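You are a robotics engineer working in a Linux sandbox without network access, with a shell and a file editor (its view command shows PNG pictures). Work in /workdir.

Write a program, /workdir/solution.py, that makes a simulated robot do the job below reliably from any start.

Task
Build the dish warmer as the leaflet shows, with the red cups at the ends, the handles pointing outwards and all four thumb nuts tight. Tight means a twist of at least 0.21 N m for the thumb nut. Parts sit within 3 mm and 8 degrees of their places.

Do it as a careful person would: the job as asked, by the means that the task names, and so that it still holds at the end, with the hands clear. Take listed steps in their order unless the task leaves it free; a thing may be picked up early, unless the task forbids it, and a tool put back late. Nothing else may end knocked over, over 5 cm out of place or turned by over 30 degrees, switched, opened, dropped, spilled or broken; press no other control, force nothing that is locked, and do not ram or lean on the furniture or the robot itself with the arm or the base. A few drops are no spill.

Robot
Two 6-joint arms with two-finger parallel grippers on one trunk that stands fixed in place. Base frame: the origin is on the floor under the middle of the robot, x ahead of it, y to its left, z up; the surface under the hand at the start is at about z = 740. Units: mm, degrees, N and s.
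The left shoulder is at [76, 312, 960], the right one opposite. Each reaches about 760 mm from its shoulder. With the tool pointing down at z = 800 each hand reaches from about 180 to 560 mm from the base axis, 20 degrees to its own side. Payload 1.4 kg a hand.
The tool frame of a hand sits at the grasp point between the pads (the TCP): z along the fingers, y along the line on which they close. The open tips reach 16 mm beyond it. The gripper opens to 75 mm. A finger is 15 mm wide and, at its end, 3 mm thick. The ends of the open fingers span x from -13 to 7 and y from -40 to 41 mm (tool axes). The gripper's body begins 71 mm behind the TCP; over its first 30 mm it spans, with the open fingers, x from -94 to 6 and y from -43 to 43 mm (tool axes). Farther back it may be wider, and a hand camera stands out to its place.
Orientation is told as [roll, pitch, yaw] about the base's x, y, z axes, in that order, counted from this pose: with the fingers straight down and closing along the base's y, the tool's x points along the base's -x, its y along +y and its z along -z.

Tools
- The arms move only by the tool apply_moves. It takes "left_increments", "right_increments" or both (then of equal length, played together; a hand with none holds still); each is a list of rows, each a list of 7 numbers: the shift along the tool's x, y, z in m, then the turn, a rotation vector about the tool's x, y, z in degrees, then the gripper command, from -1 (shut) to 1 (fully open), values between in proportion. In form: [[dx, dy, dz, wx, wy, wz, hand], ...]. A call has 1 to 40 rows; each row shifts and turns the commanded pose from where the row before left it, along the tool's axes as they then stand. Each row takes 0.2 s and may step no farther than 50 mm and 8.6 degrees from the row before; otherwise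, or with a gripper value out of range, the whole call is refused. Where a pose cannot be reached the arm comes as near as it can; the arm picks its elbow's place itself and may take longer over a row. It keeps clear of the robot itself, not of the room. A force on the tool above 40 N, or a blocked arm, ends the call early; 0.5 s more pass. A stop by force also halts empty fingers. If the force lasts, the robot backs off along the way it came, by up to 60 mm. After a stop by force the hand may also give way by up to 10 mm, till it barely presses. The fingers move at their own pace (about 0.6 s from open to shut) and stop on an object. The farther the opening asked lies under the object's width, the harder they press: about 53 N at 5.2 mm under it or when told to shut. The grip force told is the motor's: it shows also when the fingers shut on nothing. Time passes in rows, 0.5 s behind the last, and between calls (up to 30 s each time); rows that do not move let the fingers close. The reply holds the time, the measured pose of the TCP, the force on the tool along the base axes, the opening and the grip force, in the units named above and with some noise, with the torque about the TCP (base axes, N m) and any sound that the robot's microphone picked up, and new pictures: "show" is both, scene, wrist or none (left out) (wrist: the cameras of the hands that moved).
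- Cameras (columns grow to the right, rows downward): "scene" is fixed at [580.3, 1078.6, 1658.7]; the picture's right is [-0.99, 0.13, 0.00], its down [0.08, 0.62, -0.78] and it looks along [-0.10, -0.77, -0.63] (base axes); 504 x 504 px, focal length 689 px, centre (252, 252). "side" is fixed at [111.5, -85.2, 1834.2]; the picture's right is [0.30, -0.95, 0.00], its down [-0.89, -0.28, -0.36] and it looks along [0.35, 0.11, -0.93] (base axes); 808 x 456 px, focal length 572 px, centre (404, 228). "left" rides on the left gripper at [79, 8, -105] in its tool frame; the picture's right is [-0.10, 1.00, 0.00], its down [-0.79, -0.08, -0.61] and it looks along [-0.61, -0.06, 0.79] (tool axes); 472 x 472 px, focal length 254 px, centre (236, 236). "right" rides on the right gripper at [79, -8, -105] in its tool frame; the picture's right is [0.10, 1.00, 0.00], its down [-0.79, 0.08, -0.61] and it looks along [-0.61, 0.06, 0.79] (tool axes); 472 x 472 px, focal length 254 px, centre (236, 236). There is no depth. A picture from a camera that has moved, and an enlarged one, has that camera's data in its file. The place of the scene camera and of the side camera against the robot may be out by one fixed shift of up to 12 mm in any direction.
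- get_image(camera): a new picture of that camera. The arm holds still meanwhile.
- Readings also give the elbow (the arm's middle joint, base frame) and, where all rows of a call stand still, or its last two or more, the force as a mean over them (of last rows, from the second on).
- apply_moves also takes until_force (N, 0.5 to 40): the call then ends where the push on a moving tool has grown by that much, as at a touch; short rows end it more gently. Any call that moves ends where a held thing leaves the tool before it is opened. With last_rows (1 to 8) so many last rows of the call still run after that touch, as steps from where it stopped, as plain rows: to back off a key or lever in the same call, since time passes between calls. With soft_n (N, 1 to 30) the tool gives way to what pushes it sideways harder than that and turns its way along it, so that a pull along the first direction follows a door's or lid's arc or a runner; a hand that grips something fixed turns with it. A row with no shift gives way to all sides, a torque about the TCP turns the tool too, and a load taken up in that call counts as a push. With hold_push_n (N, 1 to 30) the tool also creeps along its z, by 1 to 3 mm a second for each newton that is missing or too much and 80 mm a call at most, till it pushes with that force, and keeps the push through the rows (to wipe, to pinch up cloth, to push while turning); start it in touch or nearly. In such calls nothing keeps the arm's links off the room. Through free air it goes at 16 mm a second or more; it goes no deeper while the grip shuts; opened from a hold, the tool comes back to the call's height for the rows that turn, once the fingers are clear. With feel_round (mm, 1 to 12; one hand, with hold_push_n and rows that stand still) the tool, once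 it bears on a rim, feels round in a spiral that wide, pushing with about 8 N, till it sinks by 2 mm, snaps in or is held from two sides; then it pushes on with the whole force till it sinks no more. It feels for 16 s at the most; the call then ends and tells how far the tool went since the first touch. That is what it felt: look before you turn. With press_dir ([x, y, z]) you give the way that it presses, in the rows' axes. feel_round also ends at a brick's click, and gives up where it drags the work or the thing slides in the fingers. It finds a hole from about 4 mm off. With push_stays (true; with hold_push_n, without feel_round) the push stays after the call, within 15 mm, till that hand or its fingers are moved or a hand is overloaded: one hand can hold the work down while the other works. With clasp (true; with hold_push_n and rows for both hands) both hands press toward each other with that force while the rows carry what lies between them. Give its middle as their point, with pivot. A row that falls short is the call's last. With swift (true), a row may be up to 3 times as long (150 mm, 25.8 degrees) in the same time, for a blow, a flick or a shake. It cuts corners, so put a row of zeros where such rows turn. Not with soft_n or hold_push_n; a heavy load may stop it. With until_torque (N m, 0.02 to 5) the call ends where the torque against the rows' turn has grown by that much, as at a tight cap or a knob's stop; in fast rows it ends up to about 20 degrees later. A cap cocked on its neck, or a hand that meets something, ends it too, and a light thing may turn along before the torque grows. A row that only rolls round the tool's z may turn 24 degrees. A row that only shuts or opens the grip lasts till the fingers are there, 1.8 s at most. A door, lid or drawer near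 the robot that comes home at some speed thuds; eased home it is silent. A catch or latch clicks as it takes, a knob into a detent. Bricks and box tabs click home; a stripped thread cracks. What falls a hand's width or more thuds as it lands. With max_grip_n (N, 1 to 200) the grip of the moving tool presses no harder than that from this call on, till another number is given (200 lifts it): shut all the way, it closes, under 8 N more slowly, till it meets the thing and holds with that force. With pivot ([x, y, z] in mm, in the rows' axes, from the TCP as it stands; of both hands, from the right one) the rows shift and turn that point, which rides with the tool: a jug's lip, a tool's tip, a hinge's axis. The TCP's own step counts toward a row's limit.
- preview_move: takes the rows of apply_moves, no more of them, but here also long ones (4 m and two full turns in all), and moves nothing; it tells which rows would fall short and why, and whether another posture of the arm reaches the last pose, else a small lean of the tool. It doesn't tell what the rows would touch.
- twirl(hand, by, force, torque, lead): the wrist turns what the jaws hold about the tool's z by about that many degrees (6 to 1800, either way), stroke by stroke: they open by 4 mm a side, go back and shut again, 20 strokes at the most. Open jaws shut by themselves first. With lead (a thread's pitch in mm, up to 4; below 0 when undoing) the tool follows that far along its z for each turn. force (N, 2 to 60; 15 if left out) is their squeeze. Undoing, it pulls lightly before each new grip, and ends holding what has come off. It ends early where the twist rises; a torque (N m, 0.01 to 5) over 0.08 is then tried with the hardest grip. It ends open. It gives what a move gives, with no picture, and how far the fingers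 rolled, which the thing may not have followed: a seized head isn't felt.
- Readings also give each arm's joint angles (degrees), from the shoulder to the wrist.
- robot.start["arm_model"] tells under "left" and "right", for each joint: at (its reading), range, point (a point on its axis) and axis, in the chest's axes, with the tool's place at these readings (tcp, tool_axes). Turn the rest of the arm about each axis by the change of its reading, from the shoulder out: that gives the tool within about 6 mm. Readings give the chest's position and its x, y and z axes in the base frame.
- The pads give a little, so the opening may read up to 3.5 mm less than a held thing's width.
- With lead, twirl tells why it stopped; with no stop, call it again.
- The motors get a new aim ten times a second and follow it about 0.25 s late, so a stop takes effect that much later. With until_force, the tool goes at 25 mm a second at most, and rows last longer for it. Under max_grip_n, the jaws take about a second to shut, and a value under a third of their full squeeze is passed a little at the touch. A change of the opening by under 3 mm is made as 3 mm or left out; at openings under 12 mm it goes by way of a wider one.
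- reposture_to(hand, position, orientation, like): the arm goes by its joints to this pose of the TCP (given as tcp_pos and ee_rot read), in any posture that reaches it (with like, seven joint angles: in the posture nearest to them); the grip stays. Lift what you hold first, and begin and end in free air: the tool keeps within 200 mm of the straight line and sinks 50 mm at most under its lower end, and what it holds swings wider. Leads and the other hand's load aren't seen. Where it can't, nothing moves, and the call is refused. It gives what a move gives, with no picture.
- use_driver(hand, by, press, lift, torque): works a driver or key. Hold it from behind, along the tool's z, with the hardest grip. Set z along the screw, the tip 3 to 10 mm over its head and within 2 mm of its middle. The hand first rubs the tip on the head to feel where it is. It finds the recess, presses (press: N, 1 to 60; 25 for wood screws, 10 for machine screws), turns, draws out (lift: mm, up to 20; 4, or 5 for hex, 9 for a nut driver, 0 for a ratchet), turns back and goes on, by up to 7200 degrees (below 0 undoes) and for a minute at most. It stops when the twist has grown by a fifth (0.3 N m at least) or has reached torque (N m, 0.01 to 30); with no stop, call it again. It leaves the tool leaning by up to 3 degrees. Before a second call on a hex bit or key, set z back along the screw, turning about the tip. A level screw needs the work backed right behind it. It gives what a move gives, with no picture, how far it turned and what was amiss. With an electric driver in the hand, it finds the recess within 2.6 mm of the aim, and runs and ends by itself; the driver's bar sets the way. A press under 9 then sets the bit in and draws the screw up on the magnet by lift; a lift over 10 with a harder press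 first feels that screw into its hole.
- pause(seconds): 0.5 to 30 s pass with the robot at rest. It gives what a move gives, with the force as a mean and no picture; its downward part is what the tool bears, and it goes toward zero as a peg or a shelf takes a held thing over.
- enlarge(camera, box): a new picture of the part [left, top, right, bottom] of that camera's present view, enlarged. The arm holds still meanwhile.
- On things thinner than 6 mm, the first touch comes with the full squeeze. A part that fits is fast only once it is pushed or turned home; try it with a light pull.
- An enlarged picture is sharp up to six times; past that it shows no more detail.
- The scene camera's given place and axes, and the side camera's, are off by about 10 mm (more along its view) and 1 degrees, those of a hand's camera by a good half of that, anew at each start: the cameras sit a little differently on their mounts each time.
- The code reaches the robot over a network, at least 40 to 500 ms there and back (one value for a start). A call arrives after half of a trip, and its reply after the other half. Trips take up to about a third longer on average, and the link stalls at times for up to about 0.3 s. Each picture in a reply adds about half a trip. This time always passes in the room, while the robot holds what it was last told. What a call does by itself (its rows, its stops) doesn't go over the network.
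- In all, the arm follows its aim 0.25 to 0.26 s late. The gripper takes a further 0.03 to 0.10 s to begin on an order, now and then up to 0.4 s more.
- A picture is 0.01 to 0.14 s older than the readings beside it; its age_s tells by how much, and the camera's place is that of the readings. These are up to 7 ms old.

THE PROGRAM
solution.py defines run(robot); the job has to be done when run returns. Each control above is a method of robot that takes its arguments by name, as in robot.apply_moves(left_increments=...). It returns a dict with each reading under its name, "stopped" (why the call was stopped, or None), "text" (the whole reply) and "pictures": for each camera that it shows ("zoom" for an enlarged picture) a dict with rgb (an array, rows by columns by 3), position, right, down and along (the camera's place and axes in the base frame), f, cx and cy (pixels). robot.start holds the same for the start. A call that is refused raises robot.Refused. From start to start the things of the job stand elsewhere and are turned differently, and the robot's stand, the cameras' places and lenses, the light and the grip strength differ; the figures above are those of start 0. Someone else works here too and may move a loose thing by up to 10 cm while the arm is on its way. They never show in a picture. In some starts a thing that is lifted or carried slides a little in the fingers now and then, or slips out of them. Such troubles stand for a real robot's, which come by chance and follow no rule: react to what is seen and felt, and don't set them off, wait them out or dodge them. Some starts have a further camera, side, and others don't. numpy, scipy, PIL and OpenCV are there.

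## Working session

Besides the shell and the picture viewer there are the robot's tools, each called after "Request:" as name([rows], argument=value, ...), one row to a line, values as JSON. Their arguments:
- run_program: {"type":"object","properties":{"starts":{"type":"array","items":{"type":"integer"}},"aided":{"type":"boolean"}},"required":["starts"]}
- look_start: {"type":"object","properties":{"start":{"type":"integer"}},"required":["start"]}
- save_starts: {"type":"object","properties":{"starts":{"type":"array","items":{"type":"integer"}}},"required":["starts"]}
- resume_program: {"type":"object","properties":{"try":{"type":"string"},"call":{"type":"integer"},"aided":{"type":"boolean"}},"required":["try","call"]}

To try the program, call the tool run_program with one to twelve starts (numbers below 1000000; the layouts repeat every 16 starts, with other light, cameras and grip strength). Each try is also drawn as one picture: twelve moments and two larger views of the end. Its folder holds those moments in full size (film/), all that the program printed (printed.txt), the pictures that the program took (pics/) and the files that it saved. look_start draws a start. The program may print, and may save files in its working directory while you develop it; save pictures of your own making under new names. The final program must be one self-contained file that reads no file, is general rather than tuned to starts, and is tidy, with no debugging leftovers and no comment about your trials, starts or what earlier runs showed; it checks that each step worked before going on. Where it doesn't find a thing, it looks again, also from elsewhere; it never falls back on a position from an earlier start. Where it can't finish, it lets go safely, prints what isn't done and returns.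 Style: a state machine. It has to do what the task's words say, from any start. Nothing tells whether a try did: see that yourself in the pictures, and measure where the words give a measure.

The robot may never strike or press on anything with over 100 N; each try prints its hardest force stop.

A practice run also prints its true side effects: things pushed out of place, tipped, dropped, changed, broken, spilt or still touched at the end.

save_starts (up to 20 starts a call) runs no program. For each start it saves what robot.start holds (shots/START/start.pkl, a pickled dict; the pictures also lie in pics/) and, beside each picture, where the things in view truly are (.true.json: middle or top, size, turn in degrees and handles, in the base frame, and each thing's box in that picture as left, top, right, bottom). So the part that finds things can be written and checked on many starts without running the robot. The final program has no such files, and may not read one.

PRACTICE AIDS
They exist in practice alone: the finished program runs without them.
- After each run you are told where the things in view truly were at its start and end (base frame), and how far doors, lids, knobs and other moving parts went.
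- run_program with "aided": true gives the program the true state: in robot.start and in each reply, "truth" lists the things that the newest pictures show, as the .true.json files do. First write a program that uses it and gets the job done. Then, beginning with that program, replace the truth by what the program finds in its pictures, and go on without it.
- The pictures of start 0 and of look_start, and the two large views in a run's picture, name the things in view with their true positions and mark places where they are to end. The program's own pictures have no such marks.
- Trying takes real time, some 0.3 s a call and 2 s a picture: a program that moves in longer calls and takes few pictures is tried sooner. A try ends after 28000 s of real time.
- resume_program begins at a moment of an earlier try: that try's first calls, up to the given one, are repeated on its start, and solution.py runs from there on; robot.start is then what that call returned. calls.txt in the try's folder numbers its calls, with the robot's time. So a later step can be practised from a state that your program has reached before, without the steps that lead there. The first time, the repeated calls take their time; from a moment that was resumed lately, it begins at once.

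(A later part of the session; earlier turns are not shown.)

View /workdir/runs/036_start40/film.png

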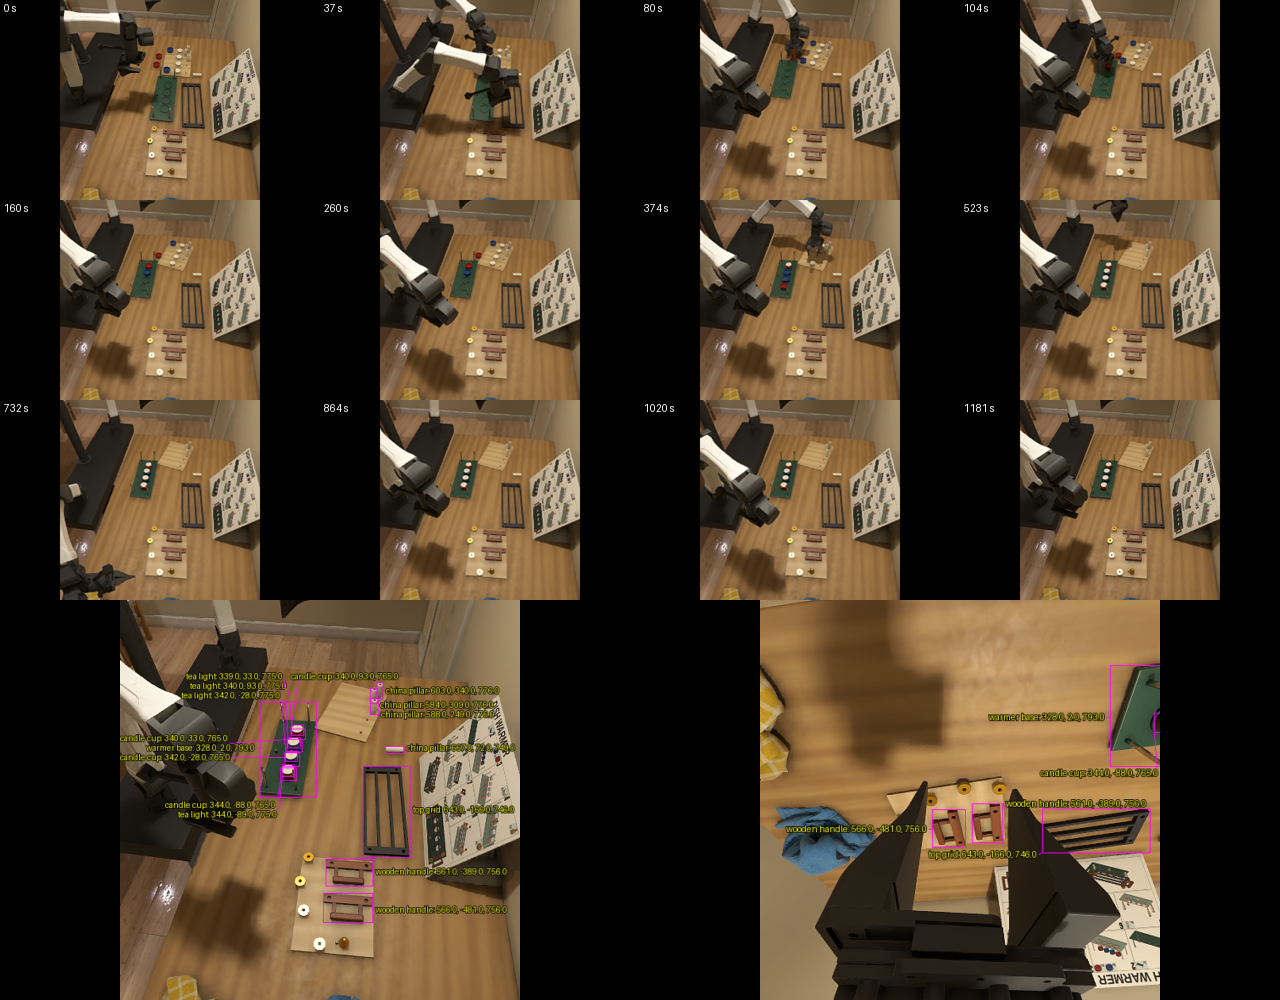

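```bash
cd /workdir; wc -l dev/src/*; cat dev/src/70_job.py
```

```text
   104 dev/src/10_math.py
   174 dev/src/20_shape.py
   122 dev/src/25_parts.py
    37 dev/src/27_hand.py
   213 dev/src/30_view.py
   110 dev/src/33_kinds.py
   173 dev/src/35_find.py
   285 dev/src/40_arm.py
    56 dev/src/45_calib.py
    57 dev/src/50_move.py
   279 dev/src/60_plan.py
   681 dev/src/70_job.py
  2291 total


# ---------------------------------------------------------------- the job

class State(Enum):
    CALIBRATE = auto()
    SURVEY = auto()
    SEARCH = auto()
    CHOOSE = auto()
    SHIFT = auto()
    PICK = auto()
    LIFT_GRID = auto()
    SET_DOWN = auto()
    FIT = auto()
    TIGHTEN = auto()
    CHECK = auto()
    RECOVER = auto()
    GIVE_UP = auto()
    DONE = auto()


# Poses of the left hand as x, y, height, yaw and forward tilt; the right hand mirrors them.
PARK = (260, 430, 250, 10, 0)
LOOKOUTS = [(340, 170, 290, -40, 12), (300, 120, 280, -75, 0), (380, 280, 280, 0, 15)]
SURVEYS = [(400, 240, 270, 8, 24), (390, 440, 250, -12, 16), (300, 330, 270, 0, -3),
           (440, 150, 230, 35, 20), (440, 500, 220, -40, 20), (290, 130, 260, -25, 0),
           (270, 450, 250, 15, -10), (480, 330, 200, 0, 20)]
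TILES = ((0, 0, 256, 256), (216, 0, 472, 256))

LEVELS = (0.0, PLATE, 35.0, 80.0)    # heights at which a thing may have come to rest
PATIENCE = 8                         # setbacks that are borne for one part
SURE = 0.63                          # the merit from which a find is believed

PECKS = [(9, 0), (12, 2.5), (14, 3), (16, 3.5), (12, 4.5), (18, 3), (20, 4), (14, 5), (20, 4)]

STROKES = 16     # more than a nut needs
TIGHT = 0.48     # N m as the wrist reads it, with its own friction

ROUGH = spread(5, 3, 3, 3)         # between what was seen from afar and what is seen close by
MOVED = spread(25, 5, 8, 25)
NUDGED = spread(3, 0.5, 0.2, 1.5)
PUSHED = spread(14, 1, 0.3, 5)
CREEP = spread(0.4, 0.4, 0.15, 0.15)
SLIP = spread(0.15, 0.15, 0.5, 0.5)
SLID = spread(4, 4, 8, 8)


def over(arm, x, y, height, yaw, tilt):
    return pose([x, y * arm.side, TABLE + height], rot(yaw * arm.side * Z) @ rot(-tilt * Y) @ DOWN)


def levelled(thing):
    """The pose of a thing with a slight lean, which only the errors of sight give it, taken out."""
    axis = thing.frame[:3, 2]
    for wanted in (Z, -Z, unit(axis * [1, 1, 0])):
        if angle(axis, wanted) < (6 if thing.kind.round else 2.5):
            return pose(thing.frame[:3, 3], rot(swing(axis, wanted)) @ thing.frame[:3, :3])
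    return thing.frame


class Job:
    def __init__(self, robot):
        self.rig = Rig(robot)
        self.arms = list(self.rig.arms.values())
        self.base, self.loose = None, []
        self.todo, self.filled = seats(), []
        self.bases = {}    # the base as each hand's camera sees it from where it is
        self.plan = None
        self.fitter = None  # the arm that has let go of the last part
        self.lost = None   # a thing that has to be looked for, where it was last known to be
        self.origin = None  # where the thing in both hands was taken from
        self.setbacks = 0
        self.troubles = Setback, robot.Refused

    # ---- what stands where

    def seated(self, base=None):
        return [Thing(seat.kind, (base or self.base).frame @ seat.frame) for seat in self.filled]

    def solids(self, without=None):
        things = [thing for thing in [self.base, *self.loose] if thing and thing is not without]
        riders = self.seated() if without is not self.base else []
        return np.concatenate([solids_of(things + riders), WALLS])

    def screens(self, without=None):
        return solids_of(thing for thing in [self.base, *self.seated(), *self.loose]
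                         if thing is not without and thing.kind not in BOARDS)

    def over_base(self, thing, margin=15):
        return (abs(place(inv(self.base.frame), thing.frame[:3, 3])[:2]) - (165, 65) < margin).all()

    def settle(self, thing):
        """Sets a thing that was seen a little over or under its support down on it."""
        thing.frame = levelled(thing)
        boards = solids_of(other for other in self.loose if other.kind in BOARDS and other is not thing)
        flat = min(angle(thing.frame[:3, 2], Z) % 90, -angle(thing.frame[:3, 2], Z) % 90) < 0.1
        middle = np.r_[thing.skin.mean(0)[:2], TABLE + 4][None]
        floor = TABLE + (8 if flat and clearance(middle, 0, boards, 1, -np.inf)[0] < 0 else 0)
        height = thing.skin[:, 2].min() - floor
        if abs(height) < 5:
            thing.frame = shifted(thing.frame, -height * Z)

    # ---- going places

    def go(self, arm, joints):
        self.rig.follow({arm: free_path(arm, joints, self.solids())})

    def park(self, arm):
        joints = arm.joints_for(over(arm, *PARK))
        if abs(joints - arm.joints).max() > 8:
            self.go(arm, joints)

    def travel(self, arm, tool):
        for other in self.arms:
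            if other is not arm:
                self.park(other)
        self.go(arm, arm.joints_for(tool))

    # ---- calibration

    def calibrate(self):
        calibration = Calibration(self.arms)
        for arm in self.arms:
            self.rig.anchor(arm)
            self.go(arm, arm.joints_for(over(arm, *PARK)))
            for opening in (49, 30):
                self.rig.jaws({arm: opening})
                view = self.rig.look(arm, box=(116, 170, 356, 410))
                view.camera, view.screens = arm.given_mount, NOTHING
                fitted = best_fit(view, finger_outline(arm.opening), np.eye(4), spread(7, 7, 0.6, 0.6), searches=4)
                log('fingers', fitted.support, fitted.frame[:3, 3])  #dev
                if fitted.support > 0.6:
                    calibration.add_fingers(arm, fitted)
            arm.jaws = 0
        calibration.solve()
        for arm in self.arms:
            self.find_base(arm, calibration)
            postures = viewpoints(arm, self.base.frame[:3, 3], (260, 400), (45, 85), 170)
            for joints in varied(postures, 7, [arm.joints]):
                self.go(arm, joints)
                self.sight_base(arm, self.rig.look(arm, self.base.skin, 10), calibration)
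            if len(calibration.sightings[arm]) < 5:
                raise Setback("the base could not be made out")
        log('base', self.base.frame[:3, 3], heading(self.base.frame), 'rms', float(np.sqrt(np.mean(calibration.residuals(np.concatenate([arm.errors for arm in self.arms] + calibration.places)) ** 2))), *[arm.errors for arm in self.arms])  #dev
        return State.SURVEY

    def find_base(self, arm, calibration):
        for lookout in LOOKOUTS:
            self.travel(arm, over(arm, *lookout))
            view = self.rig.look(arm)
            guesses = scan(view, BASE)[:4]
            guesses += [guess @ pose((0, 24, 0)) @ spin(180) for guess in guesses[:2]]
            fits = [best_fit(view, BASE.shape, guess, spread(10, 12, 3, 3)) for guess in guesses]
            fitted = max(fits, key=lambda fitted: fitted.merit, default=None)
            log('find base', [(round(f.support, 2), round(f.seen, 2)) for f in fits], fitted and shot(view, BASE, fitted.frame))  #dev
            if fitted and fitted.support > 0.6 and fitted.seen > 0.5:
                if not calibration.places:
                    calibration.add_place(fitted.frame)
                calibration.add_sighting(arm, view, fitted)
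                self.base = Thing(BASE, calibration.solve(), SLACK)
                return
        raise Setback("the base was not found")

    def sight_base(self, arm, view, calibration):
        for size in (1, 2, 3):
            doubt = about(view.eye, self.base.frame, spread(5, 5, 1.2, 1.2) * size ** 2)
            fitted = best_fit(view, BASE.shape, self.base.frame, doubt, searches=3)
            log('  sight', size, 'sup %.2f seen %.2f' % (fitted.support, fitted.seen), gap(self.base.frame, fitted.frame))  #dev
            if fitted.support > 0.62:
                calibration.add_sighting(arm, view, fitted)
                self.base.frame = calibration.solve()
                return

    # ---- finding the parts

    def missing(self, kind):
        """How many things of a kind are neither seated nor surely known to lie somewhere."""
        return kind.count - sum(seat.kind is kind for seat in self.filled) - sum(
            thing.kind is kind and thing.merit > SURE for thing in self.loose)

    def survey(self):
        views = []
        for round_, lookouts in enumerate((SURVEYS[:3], SURVEYS[3:6], SURVEYS[6:])):
            for arm in self.arms[::1 if round_ % 2 else -1]:
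                arm.jaws = 0
                for lookout in lookouts:
                    self.travel(arm, over(arm, *lookout))
                    views += [self.rig.look(arm, box=box) for box in TILES]
                    shot(views[-2], tag='survey'); shot(views[-1], tag='survey')  #dev
            kinds = [kind for kind in PARTS + BOARDS if self.missing(kind)]
            self.loose = [thing for thing in self.loose if thing.kind not in kinds or thing.merit > SURE]
            found = identify(views, kinds, [self.base, *self.seated(), *self.loose])
            self.loose += found
            for thing in sorted(found, key=lambda thing: thing.kind not in BOARDS):
                self.settle(thing)
                log('  found', thing.kind.name, thing.merit, thing.frame[:3, 3].round(), 'tilt %.0f head %.0f' % (angle(thing.frame[:3, 2], Z), heading(thing.frame)))  #dev
            if not any(self.missing(kind) for kind in PARTS):
                break
        return State.CHOOSE

    def search(self):
        """Looks for a lost thing round the place where it was last known to be."""
        lost = self.lost
        self.lose(lost)
        self.lost = None
        spot, views = np.r_[lost.frame[:2, 3], TABLE + 15], []
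        arm = self.arms[0 if spot[1] > 0 else 1]
        arm.jaws = 0
        kind, size = lost.kind, np.ptp(lost.kind.shape.skin) / 2
        levels = LEVELS if lost is not self.base and self.over_base(lost, 100) else LEVELS[:1]
        if lost is self.base:
            kind = replace(BASE, shape=BASE.shape.carrying(self.seated(Thing(BASE, np.eye(4)))))
        postures = viewpoints(arm, spot, (240 + size / 2, 400), (42, 85), 150)
        for joints in varied(postures, 4, [arm.joints]):
            self.travel(arm, arm.tool_at(joints))
            views.append(self.rig.look(arm, spot[None], 120 + size))
            shot(views[-1], tag='search')  #dev
            known = self.loose if lost is self.base else [self.base, *self.seated(), *self.loose]
            found = identify(views, [kind], known, levels)
            log('  searched', lost.kind.name, [(round(t.merit, 2), t.frame[:3, 3].round(), round(angle(t.frame[:3, 2], Z))) for t in found])  #dev
            if len(views) > 1 and found and found[0].merit > SURE:
                self.settle(found[0])
                if lost is self.base:
                    self.base = replace(found[0], kind=BASE)
                else:
                    self.loose.append(found[0])
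                return State.CHOOSE
        return State.SURVEY

    # ---- what to do next

    def choose(self):
        if not self.todo:
            for arm in self.arms:
                self.park(arm)
            return State.DONE
        if len(self.filled) >= DEV.get('stop', 99): return State.DONE  #dev
        if self.lost:
            return State.SEARCH
        for arm in self.holders():
            self.plan = plan_down(arm, self.solids())
            return State.SET_DOWN
        x, y = self.base.frame[:2, 3]
        if not (310 < x < 390 and abs(y) < 60 and abs(abs(heading(self.base.frame)) - 90) < 15):
            return State.SHIFT
        seat = self.todo[0]
        things = [thing for thing in self.loose if thing.kind is seat.kind]
        if not things:
            self.lost = Thing(seat.kind, self.base.frame @ seat.frame)
            raise Setback(f"no {seat.kind.name} is in sight")
        for thing in things:
            if seat.holds(thing, self.base):
                return State.TIGHTEN if seat.thread else self.next_seat(thing)
        if seat.kind is GRID:
            return State.LIFT_GRID
        things = [thing for thing in things if self.over_base(thing)] or things
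        self.plan = plan_part(self.arms, things, seat, self.base, self.solids)
        log('  plan', seat.kind.name, self.plan.arm.hand, self.plan.risk, 'direct' if self.plan.rest is None else 'relay', self.plan.thing.frame[:3, 3].round(), 'lean %.0f/%.0f' % (angle(self.plan.pick[:3, 2], -Z), angle(self.plan.put[:3, 2], -Z)), 'put', self.plan.put[:3, 3].round())  #dev
        if not np.isfinite(self.plan.risk):
            self.lose(self.plan.thing)
            raise Setback(f"the {seat.kind.name} cannot be reached")
        return State.PICK

    def next_seat(self, part):
        self.loose.remove(part)
        self.filled.append(self.todo.pop(0))
        self.setbacks = 0
        for arm in self.arms:
            arm.mishaps = []
        return State.CHOOSE

    def lose(self, thing):
        self.lost = thing
        if thing in self.loose:
            self.loose.remove(thing)

    # ---- taking things

    def inspect(self, arm, thing, tool):
        """The thing as the hand's camera sees it, from where it waits to go down to the tool pose."""
        seen = replace(thing, doubt=ROUGH * (0.3 if thing.kind.weight else 1))
        view = self.rig.look(arm, thing.skin if thing.kind.round else tool[None, :3, 3],
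                             30 if thing.kind.round else 130)
        found = seen.track(view, self.screens(thing), CREEP, MOVED, least=0.6)
        seen.frame = levelled(seen)
        if not (found and close(tool, seen.frame @ inv(thing.frame) @ tool, 14, 12)):
            self.lose(thing)
            raise Setback(f"the {thing.kind.name} is not where it was")
        return seen

    def take(self, thing, tools, width):
        """Brings the open hands down round a thing and shuts them on it."""
        grasps = {arm: inv(thing.frame) @ tool for arm, tool in tools.items()}
        for second, (arm, tool) in enumerate(tools.items()):
            arm.jaws = min(width + SPARE, 75)
            if second:
                self.go(arm, arm.joints_for(backed_off(tool)))
            else:
                self.travel(arm, backed_off(tool))
        seen = {arm: self.inspect(arm, thing, tool) for arm, tool in tools.items()}
        tools = {arm: seen[arm].frame @ grasps[arm] for arm in tools}
        self.rig.glide({arm: shifted(tool, np.outer([22, 10], Z)) for arm, tool in tools.items()})
        self.lost = thing
        if not self.rig.home_in(tools):
            raise Setback(f"the fingers do not get down round the {thing.kind.name}")
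        self.rig.jaws(dict.fromkeys(tools, 0))
        log('    gripped', [arm.opening for arm in tools], width)  #dev
        if any(not -5 < arm.opening - width < 3 for arm in tools):
            raise Setback(f"the fingers have missed the {thing.kind.name}")
        for arm in tools:
< truncated lines 325-391 >
...m in self.arms}, 8, free=False)
            log('    weight', *[(arm.command - arm.joints, arm.sag(arm.joints)) for arm in self.arms])  #dev
        thing.frame = route[-1]
        if thing is not self.base:
            self.loose.append(thing)
        self.let_go(60)
        for arm in self.arms:
            self.rig.anchor(arm)
        arm = self.arms[0]
        seen = replace(thing, doubt=ROUGH)
        if seen.track(self.rig.look(arm), self.screens(thing), CREEP, MOVED):
            thing.frame = seen.frame
            self.settle(thing)

    def shift(self):
        self.haul(self.base, [(shifted(spin(turn), [x, y, TABLE]), abs(x - 350) / 400 + abs(y) / 300)
                              for turn in (-90, 90) for x in range(330, 371, 10) for y in range(-40, 41, 10)])
        return State.CHOOSE

    def lift_grid(self):
        seat, grid = self.todo[0], next(thing for thing in self.loose if thing.kind is GRID)
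        goal = GRID.nearest(self.base.frame @ seat.frame, grid.frame)
        hover = shifted(goal, (seat.entry + 25) * Z)
        route = between(shifted(grid.frame, 30 * Z), hover, 6)
        route[1:, 2, 3] = np.minimum(route[0, 2, 3] + 45 * np.arange(1, 6), hover[2, 3])
        risk, grasps = plan_pair(self.arms, grid, np.concatenate([route, goal[None]]), self.solids(grid))
        log('  grid risk', risk)  #dev
        if risk > 2 * TOO_RISKY:
            self.haul(grid, [(shifted(spin(90), [x, y, TABLE + 6]), abs(x - 520) / 400 + abs(y) / 300)
                             for x in range(470, 581, 10) for y in range(-60, 61, 10)])
            return State.CHOOSE
        self.take(grid, {arm: grid.frame @ grasp for arm, grasp in grasps.items()}, GRID.sites[0].width)
        motions = route @ inv(grid.frame)
        self.rig.glide({arm: motions @ arm.tool for arm in self.arms}, 20, free=False)
        return State.FIT

    # ---- fitting a part into its seat

    def see_base(self, arm, view, drift=CREEP):
        base = self.bases[arm]
        others = [thing for thing in self.loose if thing.kind not in BOARDS]
        screens = solids_of(self.seated(base) + others + ([arm.load] if arm.load else []))
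        if not (base.track(view, screens, drift, NUDGED, least=0.55)
                or base.track(self.rig.look(arm), screens, drift, PUSHED)):
            self.lost = self.base
            raise Setback("the base is not where it was")

    def aim(self, arm, spot=ORIGIN):
        """The tool's pose that holds the part this far from its seat, in the base's axes."""
        seat = self.todo[0]
        goal = self.bases[arm].frame @ shifted(seat.frame, spot)
        return seat.kind.nearest(goal, arm.load.frame) @ inv(arm.load.frame) @ arm.tool

    def offset(self, arm):
        """From its seat to the underside of the part where the hand holds it, in the base's axes."""
        middle = arm.tool if arm.load.kind is GRID else arm.load.frame
        point = np.r_[middle[:2, 3], arm.load.skin[:, 2].min()]
        return (point - place(self.aim(arm) @ inv(arm.tool), point)) @ self.bases[arm].frame[:3, :3]

    def lowest(self, arm):
        """How close over its seat the hand can take the part without touching anything itself."""
        base, heights = self.bases[arm], np.arange(self.todo[0].entry + 4, -1, -1)
        room = hand_clearance(shifted(self.aim(arm), np.outer(heights, Z)), arm.opening,
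                              solids_of([base] + self.seated(base)), 1)
        return heights[np.minimum.accumulate(room) > -0.5].min(initial=heights[0] + 1)

    def measure(self, arm, margin=None):
        """Finds both the held part and the base in one picture."""
        spots = np.array([arm.tool[:3, 3], np.r_[arm.tool[:2, 3], TABLE]])
        view = self.rig.look(arm, spots, margin or (38 if arm.load.kind.round else 75))
        self.see_load(arm, view)
        self.see_base(arm, view)
        log('    offset', self.offset(arm), 'tilt', float(angle(arm.load.frame[:3, 2], self.bases[arm].frame[:3, 2])))  #dev

    def lower(self, spots, trims, pace, free=False):
        """Takes the part through these places, which are given from its seat."""
        self.rig.glide({arm: [self.aim(arm, spot + trim) for spot in spots]
                        for arm, trim in trims.items()}, pace, free)

    def peck(self, trims, depth, stir):
        """Sets the part onto what takes it, presses on, and stirs it round by so many mm."""
        entry = self.todo[0].entry
        circles = list(np.tile(disc(stir, entry - depth, 8), (2, 1))) if stir else []
        self.lower([(entry + 4) * Z, (entry + 1) * Z, (entry - depth) * Z, *circles, (entry - depth) * Z], trims, 3)
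        for arm in trims:
            self.measure(arm)

    def trim(self, arm, trim):
        """A better trim for a part that is stuck: the touch tells its true height, and so its distance."""
        offset = self.offset(arm)
        sight = unit(arm.tool[:3, :3] @ (12 * Z - arm.mount[:3, 3])) @ self.bases[arm].frame[:3, :3]
        error = np.clip(offset[2], self.todo[0].entry - 2, self.todo[0].entry) - offset[2]
        offset += 0.7 * sight * np.clip(error / min(sight[2], -0.4), -6, 6)
        log('    stuck', offset, 'trim', trim)  #dev
        return np.clip(trim - 0.7 * offset * [1, 1, 0], -5, 5)

    def enter(self, trims, lowest):
        """Pecks again and again, ever more firmly, till the part is in."""
        seat = self.todo[0]
        inside = max(seat.entry - 4, (seat.entry + lowest) / 2)
        for depth, stir in PECKS:
            self.peck(trims, depth, stir)
            stuck = [arm for arm in trims if self.offset(arm)[2] > inside]
            if not stuck:
                return
            trims.update({arm: self.trim(arm, trims[arm]) for arm in stuck})
        raise Setback(f"the {seat.kind.name} does not go into its seat")

    def fit_part(self):
        seat, arms = self.todo[0], self.holders()
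        if len(arms) == 1:
            self.travel(arms[0], shifted(self.plan.put, (seat.entry - seat.drop + 25) * Z))
        for arm in arms:
            self.bases[arm] = replace(self.base, doubt=spread(3, 2, 0.6, 0.8))
            self.measure(arm, 200)
        lowest = max(seat.drop, *(self.lowest(arm) for arm in arms))
        log('    lowest', lowest)  #dev
        if lowest > max(seat.entry / 2, min(seat.entry + 2, 10), seat.drop):
            raise Setback(f"the {seat.kind.name} lies badly in the hand")
        trims = dict.fromkeys(arms, ORIGIN)
        for height in (7, 5, 5):
            self.lower([(seat.entry + height) * Z], trims, 8, free=True)
            for arm in arms:
                self.measure(arm)
            if max(np.linalg.norm(self.offset(arm)[:2]) for arm in arms) < 2.5:
                break
        self.enter(trims, lowest)
        if seat.entry - 9 > lowest:
            self.lower([lowest * Z], trims, 9)
            log('    down', *[self.offset(arm) for arm in arms])  #dev
        self.fitter = arms[0]
        self.let_go(max(seat.entry, 20) + 20)
        return State.CHECK

    def check(self):
        seat, arm = self.todo[0], self.fitter
        base = self.bases[arm]
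        part = Thing(seat.kind, shifted(base.frame @ seat.frame, seat.thread * Z), spread(2, 3, 4, 1))
        view = self.rig.look(arm, part.skin, 35)
        self.loose.append(part)
        self.see_base(arm, view, CREEP * 4)
        self.base.frame = levelled(base)
        self.settle(self.base)
        part.frame = shifted(base.frame @ seat.frame, seat.thread * Z)
        found = part.track(view, solids_of([base] + self.seated(base)), CREEP, SLID)
        part.move(self.base.frame @ inv(base.frame))
        log('  checked', seat.kind.name, found, gap(seat.kind.nearest(self.base.frame @ seat.frame, part.frame), part.frame))  #dev
        if not (found and seat.holds(part, self.base)):
            self.lose(part)
            raise Setback(f"the {seat.kind.name} does not sit right")
        return State.CHOOSE

    # ---- tightening a nut

    def stroke(self, arm, nut, most, pace, **options):
        """Turns the hand on about a nut, pressing lightly."""
        arc = arc_over(arm, nut, press=3)
        arc = arc[arc[:, 5] > arm.joints[5] + 1][:most]
        if len(arc):
            self.rig.follow({arm: arc[::-pace][::-1]}, free=False, swift=pace > 7, **options)

    def wind_back(self, arm, nut):
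        """Brings the open fingers round the nut, with the wrist wound back."""
        arc = arc_over(arm, nut.frame[:3, 3])
        self.rig.jaws({arm: 46}, relax=True)
        self.rig.follow({arm: arc[:np.searchsorted(arc[:, 5], arm.joints[5]) + 1:20][::-1]}, swift=True)
        self.see_nut(arm, nut)
        tool = arm.tool_at(arc_over(arm, nut.frame[:3, 3])[0])
        if not (close(arm.tool, tool, 3, 5) or self.rig.home_in({arm: tool})):
            raise Setback("the fingers do not get round the thumb nut")

    def see_nut(self, arm, nut):
        view = self.rig.look(arm, nut.skin, 25)
        if not nut.track(view, NOTHING, spread(0.7, 1.5, 0.5, 0.1), spread(4, 3, 2, 0.1)):
            self.lose(nut)
            raise Setback("the thumb nut is not on its rod")

    def grip_nut(self, arm, squeeze):
        self.rig.jaws({arm: 0}, squeeze=squeeze)
        if abs(arm.opening - NUT.sites[0].width) > 3.5:
            raise Setback("the fingers have missed the thumb nut")

    def spin_on(self, arm, nut):
        """One quick stroke, with a grip that slips before it strains anything; says if the nut resists."""
        self.grip_nut(arm, 40)
        try:
            self.stroke(arm, nut.frame[:3, 3], 360, 12, until_torque=0.2)
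        except Stopped:
            self.rig.jaws({arm: 46}, relax=True)
            self.rig.anchor(arm)
            return True
        return arm.twist > TIGHT / 2

    def wrench(self, arm, nut):
        """Twists a nut by steps too short to overstrain it; says whether it has got tight."""
        self.grip_nut(arm, 200)
        for step in [3] * 5 + [4] * 6:
            before = arm.joints[5]  #dev
            self.stroke(arm, nut.frame[:3, 3], step, step)
            log('    wrench moved %.1f' % (arm.joints[5] - before), 'twist', arm.twist, 'w', arm.opening, self.rig.last[arm.hand + '_grip_force'])  #dev
            if arm.twist > TIGHT:
                return True
        return False

    def tighten(self):
        seat = self.todo[0]
        nut = next(thing for thing in self.loose if thing.kind is NUT and seat.holds(thing, self.base))
        arm, level = self.arms[0 if nut.frame[1, 3] > 0 else 1], place(self.base.frame, seat.frame[:3, 3])[2]
        arm.jaws = 46
        self.travel(arm, shifted(arm.tool_at(arc_over(arm, nut.frame[:3, 3])[0]), 30 * Z))
        nut.doubt = ROUGH
        self.see_nut(arm, nut)
        self.rig.glide({arm: [arm.tool_at(arc_over(arm, nut.frame[:3, 3])[0])]}, 8)
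        resists, heights = False, [np.inf] * 2
        for _ in range(STROKES):
            self.wind_back(arm, nut)
            heights.append(nut.frame[2, 3] - level)
            log('    nut height', heights[-1], 'in tool', place(inv(arm.tool), nut.frame[:3, 3]))  #dev
            down = heights[-1] < 2.5 and (resists or heights[-3] - heights[-1] < 0.5)
            if down and self.wrench(arm, nut):
                self.rig.jaws({arm: 46}, relax=True)
                self.rig.glide({arm: [shifted(arm.tool, 40 * Z)]})
                return self.next_seat(nut)
            resists = self.spin_on(arm, nut)
            log('    stroked', arm.joints[5], arm.twist, arm.opening, resists)  #dev
        raise Setback("the thumb nut does not get tight")

    # ---- when something goes wrong

    def put_back(self):
        """Puts the grid down where it came from, or the base where it is."""
        thing = self.holders()[0].load
        goal = self.origin
        if thing.kind is BASE:
            goal = shifted(spin(heading(thing.frame)), np.r_[thing.frame[:2, 3], TABLE])
        route = between(thing.frame, goal, 6)
        route[:, 2, 3] = TABLE + ROD_TOP + 25 if self.over_base(thing) else thing.frame[2, 3]
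        route[-1, 2, 3] = min(route[-1, 2, 3], TABLE + 60)
        self.carry(np.concatenate([route if thing.kind is GRID else route[:0], shifted(goal[None], -3 * Z)]))
        self.let_go(60)
        self.lost = self.base if thing.kind is BASE else Thing(GRID, goal)

    def free(self, arm):
        """Takes a hand up and away from whatever it touches."""
        if arm.load:
            self.lift(arm, free=False)
        elif arm.tool[2, 3] < TABLE + 150:
            self.rig.jaws({arm: max(arm.jaws, min(arm.opening + LOOSE, 75))}, relax=True)
            self.rig.glide({arm: [shifted(arm.tool, 25 * Z), shifted(backed_off(arm.tool), 15 * Z)]}, free=False)
        self.rig.anchor(arm)

    def recover(self):
        for arm in self.arms:
            if self.plan and self.plan.arm is arm:
                arm.mishaps += [self.plan.pick, self.plan.put]
            if arm.load and arm.opening < 4:
                self.lost = self.base if arm.load.kind is BASE else arm.load
                arm.load, arm.burden = None, 0.0
        self.plan = None
        if any(arm.load.kind.weight for arm in self.holders()):
            self.put_back()
        for arm in self.arms:
            self.free(arm)
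        return State.CHOOSE if self.base else State.CALIBRATE

    def give_up(self):
        """Sets down what the hands hold and takes them out of the way, as far as that works."""
        with suppress(*self.troubles):
            self.recover()
        for arm in self.arms:
            with suppress(*self.troubles):
                if arm.load:
                    self.plan = plan_down(arm, self.solids())
                    self.set_down()
            with suppress(*self.troubles):
                if arm.load:
                    self.let_go(45)
                self.park(arm)
        return State.DONE


def run(robot):
    job, state = Job(robot), State.CALIBRATE  #final
    job, state = resumed(robot)  #dev
    steps = {
        State.CALIBRATE: job.calibrate, State.SURVEY: job.survey, State.SEARCH: job.search,
        State.CHOOSE: job.choose,
        State.SHIFT: job.shift, State.PICK: job.pick, State.LIFT_GRID: job.lift_grid,
        State.SET_DOWN: job.set_down, State.FIT: job.fit_part, State.TIGHTEN: job.tighten,
        State.CHECK: job.check, State.RECOVER: job.recover, State.GIVE_UP: job.give_up,
    }
    while state is not State.DONE:
        checkpoint(job, state)  #dev
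        try:
            state = steps[state]()
        except job.troubles as setback:
            log('SETBACK', setback)  #dev
            job.setbacks += 1
            state = State.RECOVER if job.setbacks <= PATIENCE else State.GIVE_UP
        except Exception:  #dev
            import traceback; log('CRASH', traceback.format_exc()); return  #dev
    if job.todo:
        print("Not done:", ", ".join(seat.kind.name for seat in job.todo))
    else:
        print("The dish warmer is built, and its four nuts are tight.")
```

```bash
cd /workdir; cat dev/src/60_plan.py dev/src/50_move.py
```

```text
# ---------------------------------------------------------------- choosing grasps

SPARE = 14.0      # by how much the fingers open wider than the thing they go for
LOOSE = 8.0       # by how much they open to let it go
TOO_RISKY = 0.6


@dataclass
class Grasps:
    """Poses of the tool in the frame of a thing, with their sites, widths and risks of failing."""
    frames: np.ndarray
    sites: np.ndarray
    widths: np.ndarray
    risks: np.ndarray


@lru_cache(maxsize=None)
def grasps_of(kind):
    rows = []
    signs, pitches = (1,) if kind.round else (1, -1), every(15 if kind is BASE else 7.5)
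    for (index, site), sign, pitch in itertools.product(enumerate(kind.sites), signs, pitches):
        axis, start = sign * site.axis, X if site.axis[2] else -Z
        turn = rot(pitch * axis) @ np.c_[np.cross(axis, start), axis, start]
        tip = 7.0 if abs(turn[2, 2]) > 0.9 else 4.5
        depths = [d for d in (-2, -0.5, 1, 3, 5, 8, 14, 22) if site.height / 2 - 25 < d < site.height - 4]
        for depth in depths[-5:] if site.height else [None]:
            point, risk = site.point, 0.0
            if depth is not None:
                point = point - np.sign(turn[2, 2]) * (site.height / 2 - depth) * Z
                risk = np.exp(-(depth + tip) / 2.5)
            off_centre = 0 if kind.weight else np.linalg.norm(point) / 1500
            rows.append((pose(point - (16 - tip) * turn[:, 2], turn), index, site.width, risk + off_centre))
    return Grasps(*map(np.array, zip(*rows)))


def backed_off(tools):
    """Where the hand waits and looks before it goes down to these poses."""
    return shifted(tools, 22 * Z + 45 * unit(Z - tools[..., :3, 2]))


def stage_risk(arm, tools, openings, solids, scale):
    """The risk of running out of reach or of touching something; scale is the likely error."""
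    room = arm.room(arm.joints_for(tools))
    risk = np.where(room > 0, 0.1 * np.exp(-np.maximum(room, 0) / 4), np.inf)
    able = np.isfinite(risk)
    if able.any():
        clear = hand_clearance(tools[able], openings[able], solids, 4 * scale)
        risk[able] += np.where(clear > 0, 0.3 * (np.exp(-np.maximum(clear, 0) / scale) - np.exp(-4)), np.inf)
    return risk


def risks_of(arm, tools, openings, solids, rises, wanted=True):
    """The risk of coming down to each tool pose from these heights, or from backed off."""
    lean = angle(tools[..., :3, 2], -Z)
    risk = np.where(wanted & (lean < 56), 0.04 * (lean / 45) ** 2, np.inf)
    for mishap in arm.mishaps:
        near = np.linalg.norm(tools[..., :3, 3] - mishap[:3, 3], axis=-1) < 30
        risk += 0.2 * near * np.exp(2 * (np.sum(tools[..., :3, :3] * mishap[:3, :3], (-1, -2)) - 3))
    openings = np.broadcast_to(np.minimum(openings, 75), risk.shape)
    for rise in rises:
        live = np.isfinite(risk)
        if live.any():
            raised = backed_off(tools[live]) if rise is None else shifted(tools[live], rise * Z)
            risk[live] += stage_risk(arm, raised, openings[live], solids, 1.5 if rise == 0 else 2.5)
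    return risk


def screened(eyes, targets, solids):
    """How far the solids get in the way of the sight from each eye to its target, from 0 to 1."""
    share = np.linspace(0.15, 0.8, 7)
    line = eyes[:, None] + share[:, None] * (targets - eyes)[:, None]
    return np.minimum(-clearance(line, 24 * share, solids, 0).min(-1) / 9, 1)


def sight_risk(arm, tools, solids):
    """The risk that the hand's camera misses the held thing or what lies under it."""
    cameras = tools @ arm.mount
    foot = tools[:, :3, 3] * [1, 1, 0] + (TABLE + PLATE) * Z
    aside = angle(foot - cameras[:, :3, 3], cameras[:, :3, 2])
    return (0.1 * screened(cameras[:, :3, 3], place(tools, 12 * Z), solids)
            + 0.15 * np.clip((aside - 34) / 10, 0, 1))


def blind_risk(arm, tools, opening, marks):
    """The risk that the hand hides too many of the marks from its own camera."""
    view, local = View(arm.picture, arm.mount), place(inv(tools), marks).reshape(-1, 3)
    seen = view.inside(view.project(local), 10) & ~hidden(local, view.eye, hand_screens(opening))
    return np.maximum(0.25 - seen.reshape(len(tools), -1).mean(1), 0)


def best_of_alike(risk, tools):
    """For each grasp its least risk over the like poses of the thing, and the tool's pose for it."""
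    return risk.min(0), tools[risk.argmin(0), np.arange(risk.shape[1])]


def pick_risks(arm, thing, solids, wanted=True):
    grasps = grasps_of(thing.kind)
    tools = thing.kind.alike(thing.frame)[:, None] @ grasps.frames
    around = solids if thing.kind.round else np.concatenate([solids, thing.solids])
    risk = risks_of(arm, tools, grasps.widths + SPARE, around, (0, 9, 24, None), wanted)
    risk = np.maximum(risk, risks_of(arm, tools, grasps.widths, solids, (0,), np.isfinite(risk)))
    live = np.isfinite(risk)
    if live.any():
        eyes = place(backed_off(tools[live]), arm.mount[:3, 3])
        risk[live] += 0.15 * screened(eyes, thing.frame[:3, 3], solids)
    return best_of_alike(risk + grasps.risks, tools)


def put_risks(arm, kind, frame, entry, solids, wanted=True, marks=None):
    grasps = grasps_of(kind)
    tools = kind.alike(frame)[:, None] @ grasps.frames
    rises = sorted({0, 9, max(9, entry / 2), entry + 25})
    risk = risks_of(arm, tools, grasps.widths + LOOSE, solids, rises, wanted)
    live = np.isfinite(risk)
    if live.any():
        hovering = shifted(tools[live], entry * Z)
        risk[live] += sight_risk(arm, hovering, solids)
        if marks is not None:
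            risk[live] += blind_risk(arm, hovering, kind.sites[0].width, marks)
    return best_of_alike(risk, tools)


def seat_risks(arm, seat, base, solids):
    frame = shifted(base.frame @ seat.frame, seat.drop * Z)
    rim = BASE.shape.edges[:, :3][BASE.shape.edges[:, 12] > 0][::4]
    marks = place(base.frame, rim[np.linalg.norm((rim - seat.frame[:3, 3])[:, :2], axis=1) < 130])
    return put_risks(arm, seat.kind, frame, seat.entry - seat.drop, solids, marks=marks)


@dataclass
class Plan:
    """One hand takes a thing and puts it in its seat, or down where it is better to take."""
    risk: float
    arm: Arm
    thing: Thing
    width: float
    pick: np.ndarray
    put: np.ndarray
    rest: np.ndarray = None    # where the thing is set down, if it does not go to its seat


def join(arm, thing, picks, puts, more=0.0):
    risk = picks[0] + puts[0]
    k = risk.argmin()
    return Plan(risk[k] + more, arm, thing, grasps_of(thing.kind).widths[k], picks[1][k], puts[1][k])


def free_spots(kind, solids, near):
    """Some places on the bare table to set a thing down, the handiest first."""
    spots = np.array([(x, y, TABLE) for x in range(255, 481, 15) for y in range(-390, 391, 15)], float)
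    size = np.hypot(*np.ptp(kind.shape.skin, axis=0)[:2]) / 2 if kind is HANDLE else 28
    room = clearance(spots + 4 * Z, size, solids, 60, -np.inf)
    cost = np.where(room > 12, np.linalg.norm(spots - near, axis=1) - 3 * room - spots[:, 0], np.inf)
    chosen = []
    while np.isfinite(cost.min()) and len(chosen) < 5:
        chosen.append(spots[cost.argmin()])
        cost[np.linalg.norm(spots - chosen[-1], axis=1) < 70] = np.inf
    return chosen


def stagings(kind, solids, near):
    """Poses in which a thing may be set down on the table."""
    spots = free_spots(kind, solids, near)
    for tilt, _ in kind.rests[:1] if kind is NUT else kind.rests:
        rest = next(replace(kind, rests=[(tilt, [0])]).resting())
        for spot, turn in itertools.product(spots, [0] if kind.round and not tilt else every(45)):
            yield shifted(spin(turn) @ rest, spot - TABLE * Z)


def plan_part(arms, things, seat, base, solids_without):
    """The safest way to get one of the things into the seat or, failing that, closer to it."""
    solids = solids_without(things[0] if len(things) == 1 else None)
    puts = {arm: seat_risks(arm, seat, base, solids) for arm in arms}
    picks = {(arm, thing): pick_risks(arm, thing, solids_without(thing))
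             for arm in arms for thing in things}
    best = min((join(arm, thing, pick, puts[arm], max(0, 0.7 - thing.merit))
                for (arm, thing), pick in picks.items()), key=lambda plan: plan.risk)
    if best.risk < 0.35:
        return best
    for frame in stagings(seat.kind, solids, place(base.frame, seat.frame[:3, 3] * [1, 1, 0])):
        staged = Thing(seat.kind, frame)
        later = min(join(arm, staged, pick_risks(arm, staged, solids, np.isfinite(puts[arm][0])),
                         puts[arm]).risk for arm in arms)
        for arm in arms if later + 0.15 < best.risk else ():
            wanted = np.any([np.isfinite(picks[arm, thing][0]) for thing in things], 0)
            down = put_risks(arm, seat.kind, frame, 0, solids, wanted)
            plans = [replace(join(arm, thing, picks[arm, thing], down, later / 2 + 0.15), rest=frame)
                     for thing in things]
            best = min([best] + plans, key=lambda plan: plan.risk)
        if best.risk < 0.45:
            break
    return best


def plan_down(arm, solids):
    """The safest way to set down what the hand holds, as it holds it."""
    kind, grasp = arm.load.kind, inv(arm.load.frame) @ arm.tool
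    frames = np.concatenate([kind.alike(frame) for frame in stagings(kind, solids, arm.tool[:3, 3])])
    risk = risks_of(arm, frames @ grasp, arm.opening + LOOSE, solids, (3, 25))
    best = (risk + angle(frames[:, :3, 2], Z) / 1000).argmin()
    return Plan(risk[best], arm, arm.load, arm.opening, arm.tool, frames[best] @ grasp, frames[best])


def arc_over(arm, nut, press=0.0):
    """Postures a degree apart in which the hand holds a nut from above, in the way that it tightens."""
    joints = arm.joints_for(pose(nut + (13.5 - press) * Z, rot(np.outer(every(1), Z)) @ DOWN))
    joints = joints[np.argsort(joints[:, 5])]
    return max(np.split(joints, np.flatnonzero(arm.room(joints) <= 0)), key=len)[1:]


def underside(thing):
    """Points all over the bottom of the box round a thing, in its frame."""
    low, high = thing.kind.shape.skin.min(0), thing.kind.shape.skin.max(0)
    return np.array([(x, y, low[2]) for x in np.linspace(low[0], high[0], 23)
                     for y in np.linspace(low[1], high[1], 9)])


def between(start, end, count):
    return nudged(start, np.outer(np.linspace(0, 1, count), gap(start, end)))


def plan_pair(arms, thing, route, solids):
    """The least risk with which both hands carry a thing along a route, and their grasps."""
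    grasps, risks = grasps_of(thing.kind), []
    for arm in arms:
        risk = risks_of(arm, thing.frame @ grasps.frames, grasps.widths + SPARE,
                        np.concatenate([solids, thing.solids]), (0, 9, 24, None)) + grasps.risks
        later = risks_of(arm, route[:, None] @ grasps.frames, grasps.widths + LOOSE, solids, (0,),
                         np.isfinite(risk))
        last = risks_of(arm, route[-1] @ grasps.frames, grasps.widths + LOOSE, solids, (45,),
                        np.isfinite(risk))
        risks.append(risk + later.max(0) + last / 2)
    best = np.inf, None
    for sites in itertools.permutations(range(len(thing.kind.sites)), 2):
        a, b = (thing.kind.sites[k].point[:2] for k in sites)
        if np.linalg.norm(a - b) > 200:
            lopsided = abs(a[0] * b[1] - a[1] * b[0]) / np.linalg.norm(a - b) * thing.kind.weight / 1000
            chosen = [np.where(grasps.sites == k, risk, np.inf) for k, risk in zip(sites, risks)]
            risk = sum(r.min() for r in chosen) + 3 * lopsided
            if risk < best[0]:
                frames = [grasps.frames[r.argmin()] for r in chosen]
                if hands_apart(route @ frames[0], route @ frames[1]):
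                    best = risk, dict(zip(arms, frames))
    return best


def hands_apart(left, right):
    """Whether the hands keep clear of each other and the arms stay uncrossed."""
    balls = hand_balls()[:24]
    apart = np.linalg.norm(place(left, balls[:, :3])[:, None] - place(right, balls[:, :3])[:, :, None], axis=-1)
    return (apart - balls[:, 3] - balls[:, 3:4]).min() > 30 and (left - right)[:, 1, 3].min() > 0


def plan_shift(arms, thing, goals, solids):
    """A route on which both hands take a thing to one of the goals, or part of the way there."""
    points, best = underside(thing), (np.inf, None, None)

    def room(frames):
        return clearance(place(frames, points), 0, solids, 40, -np.inf).min(-1)

    goals, costs = map(np.array, zip(*goals))
    costs = costs + 0.5 * np.exp(-room(shifted(goals, 4 * Z)) / 10)
    sides = np.sign(np.array([gap(thing.frame, goal)[5] for goal in goals]))
    for share in (1, 0.6, 0.35):
        for goal in [goals[np.where(sides == side, costs, np.inf).argmin()] for side in set(sides)]:
            goal = nudged(thing.frame, share * gap(thing.frame, goal))
            for height in (8, 40, 75):
                route = shifted(between(thing.frame, goal, 9), height * Z)
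                needed = min(8, room(route[:1])[0] - 1)
                if room(shifted(route, -4 * Z)).min() > needed - 4 and room(shifted(goal[None], 4 * Z)) > 4:
                    route = np.concatenate([route, goal[None]])
                    risk, holds = plan_pair(arms, thing, route, solids)
                    best = min(best, (risk + height / 400, holds, route), key=lambda plan: plan[0])
                    break
        if best[0] < 2 * TOO_RISKY:
            break
    return best

# ---------------------------------------------------------------- free paths and viewpoints

SKY = 75.0    # no loose part stands higher than this over the table

# What the arms keep clear of: the robot's own stand and shoulders, and the leaflet.
WALLS = np.array([hull(corners((-200, -440, 0), (180, 440, 860))),
                  hull(corners((-200, -400, 0), (125, 400, 1400))),
                  hull(corners((750, -330, 0), (900, 330, 1000)))])


def free_path(arm, goal, solids):
    """Postures from here to the goal, raised in the middle as far as it takes."""
    share = np.linspace(0, 1, 31)
    floor = hull(corners((-500, -1000, 0), (1200, 1000, TABLE + SKY - 25)))
    solids = np.concatenate([solids, floor[None]])
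    best = None
    for lift in (0, 4, 9, 15, 22, 30, 40):
        bump = lift * np.sin(np.pi * share) ** 0.6
        path = arm.joints + np.outer(share, goal - arm.joints) + np.outer(bump, [0, -1, 0.4, 0, 0, 0])
        tools = arm.tool_at(path)
        room = hand_clearance(tools, max(arm.opening, arm.jaws), solids, 30)
        if arm.load:
            skin = place(tools @ inv(arm.tool), arm.load.skin)
            room = np.minimum(room, clearance(skin, 0, solids, 30).min(-1))
        wanted = np.minimum(30, np.minimum(room[0] + 150 * share, room[-1] + 150 * (1 - share)))
        spare = (room - wanted).min()
        if best is None or spare > best[0]:
            best = spare, path
        if spare > -2:
            break
    return arm.paced(best[1])


def viewpoints(arm, target, distances, elevations, lowest):
    """Many postures from which the hand's camera has the target in the free part of its view."""
    count = 6000
    azimuth, rise = RANDOM.uniform(0, 360, count), RANDOM.uniform(*elevations, count)
    camera = spin(azimuth) @ spin(-90 - rise, X) @ spin(RANDOM.uniform(-180, 180, count))
    camera = shifted(camera, target)
    camera = camera @ pose(np.outer(-RANDOM.uniform(*distances, count), Z)) @ spin(-22, X)
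    tools = camera @ inv(arm.mount)
    joints = arm.joints_for(tools)
    tcp = tools[:, :3, 3]
    good = (arm.room(joints) > 3) & (tools[:, 2, 2] < -0.6) & (tcp[:, 2] > TABLE + lowest)
    good &= tcp[:, 1] * arm.side > -120
    return joints[good][hand_clearance(tools[good], 0, WALLS, 20) > 15]


def varied(postures, count, known):
    """Some of the postures that differ most from one another and from the known ones."""
    chosen = list(known)
    for _ in range(min(count, len(postures))):
        apart = np.linalg.norm((postures[:, None] - chosen) * [1, 1, 1, 1, 1, 0.5], axis=2).min(1)
        chosen.append(postures[apart.argmax()])
    return sorted(chosen[len(known):], key=lambda joints: joints[5])
```

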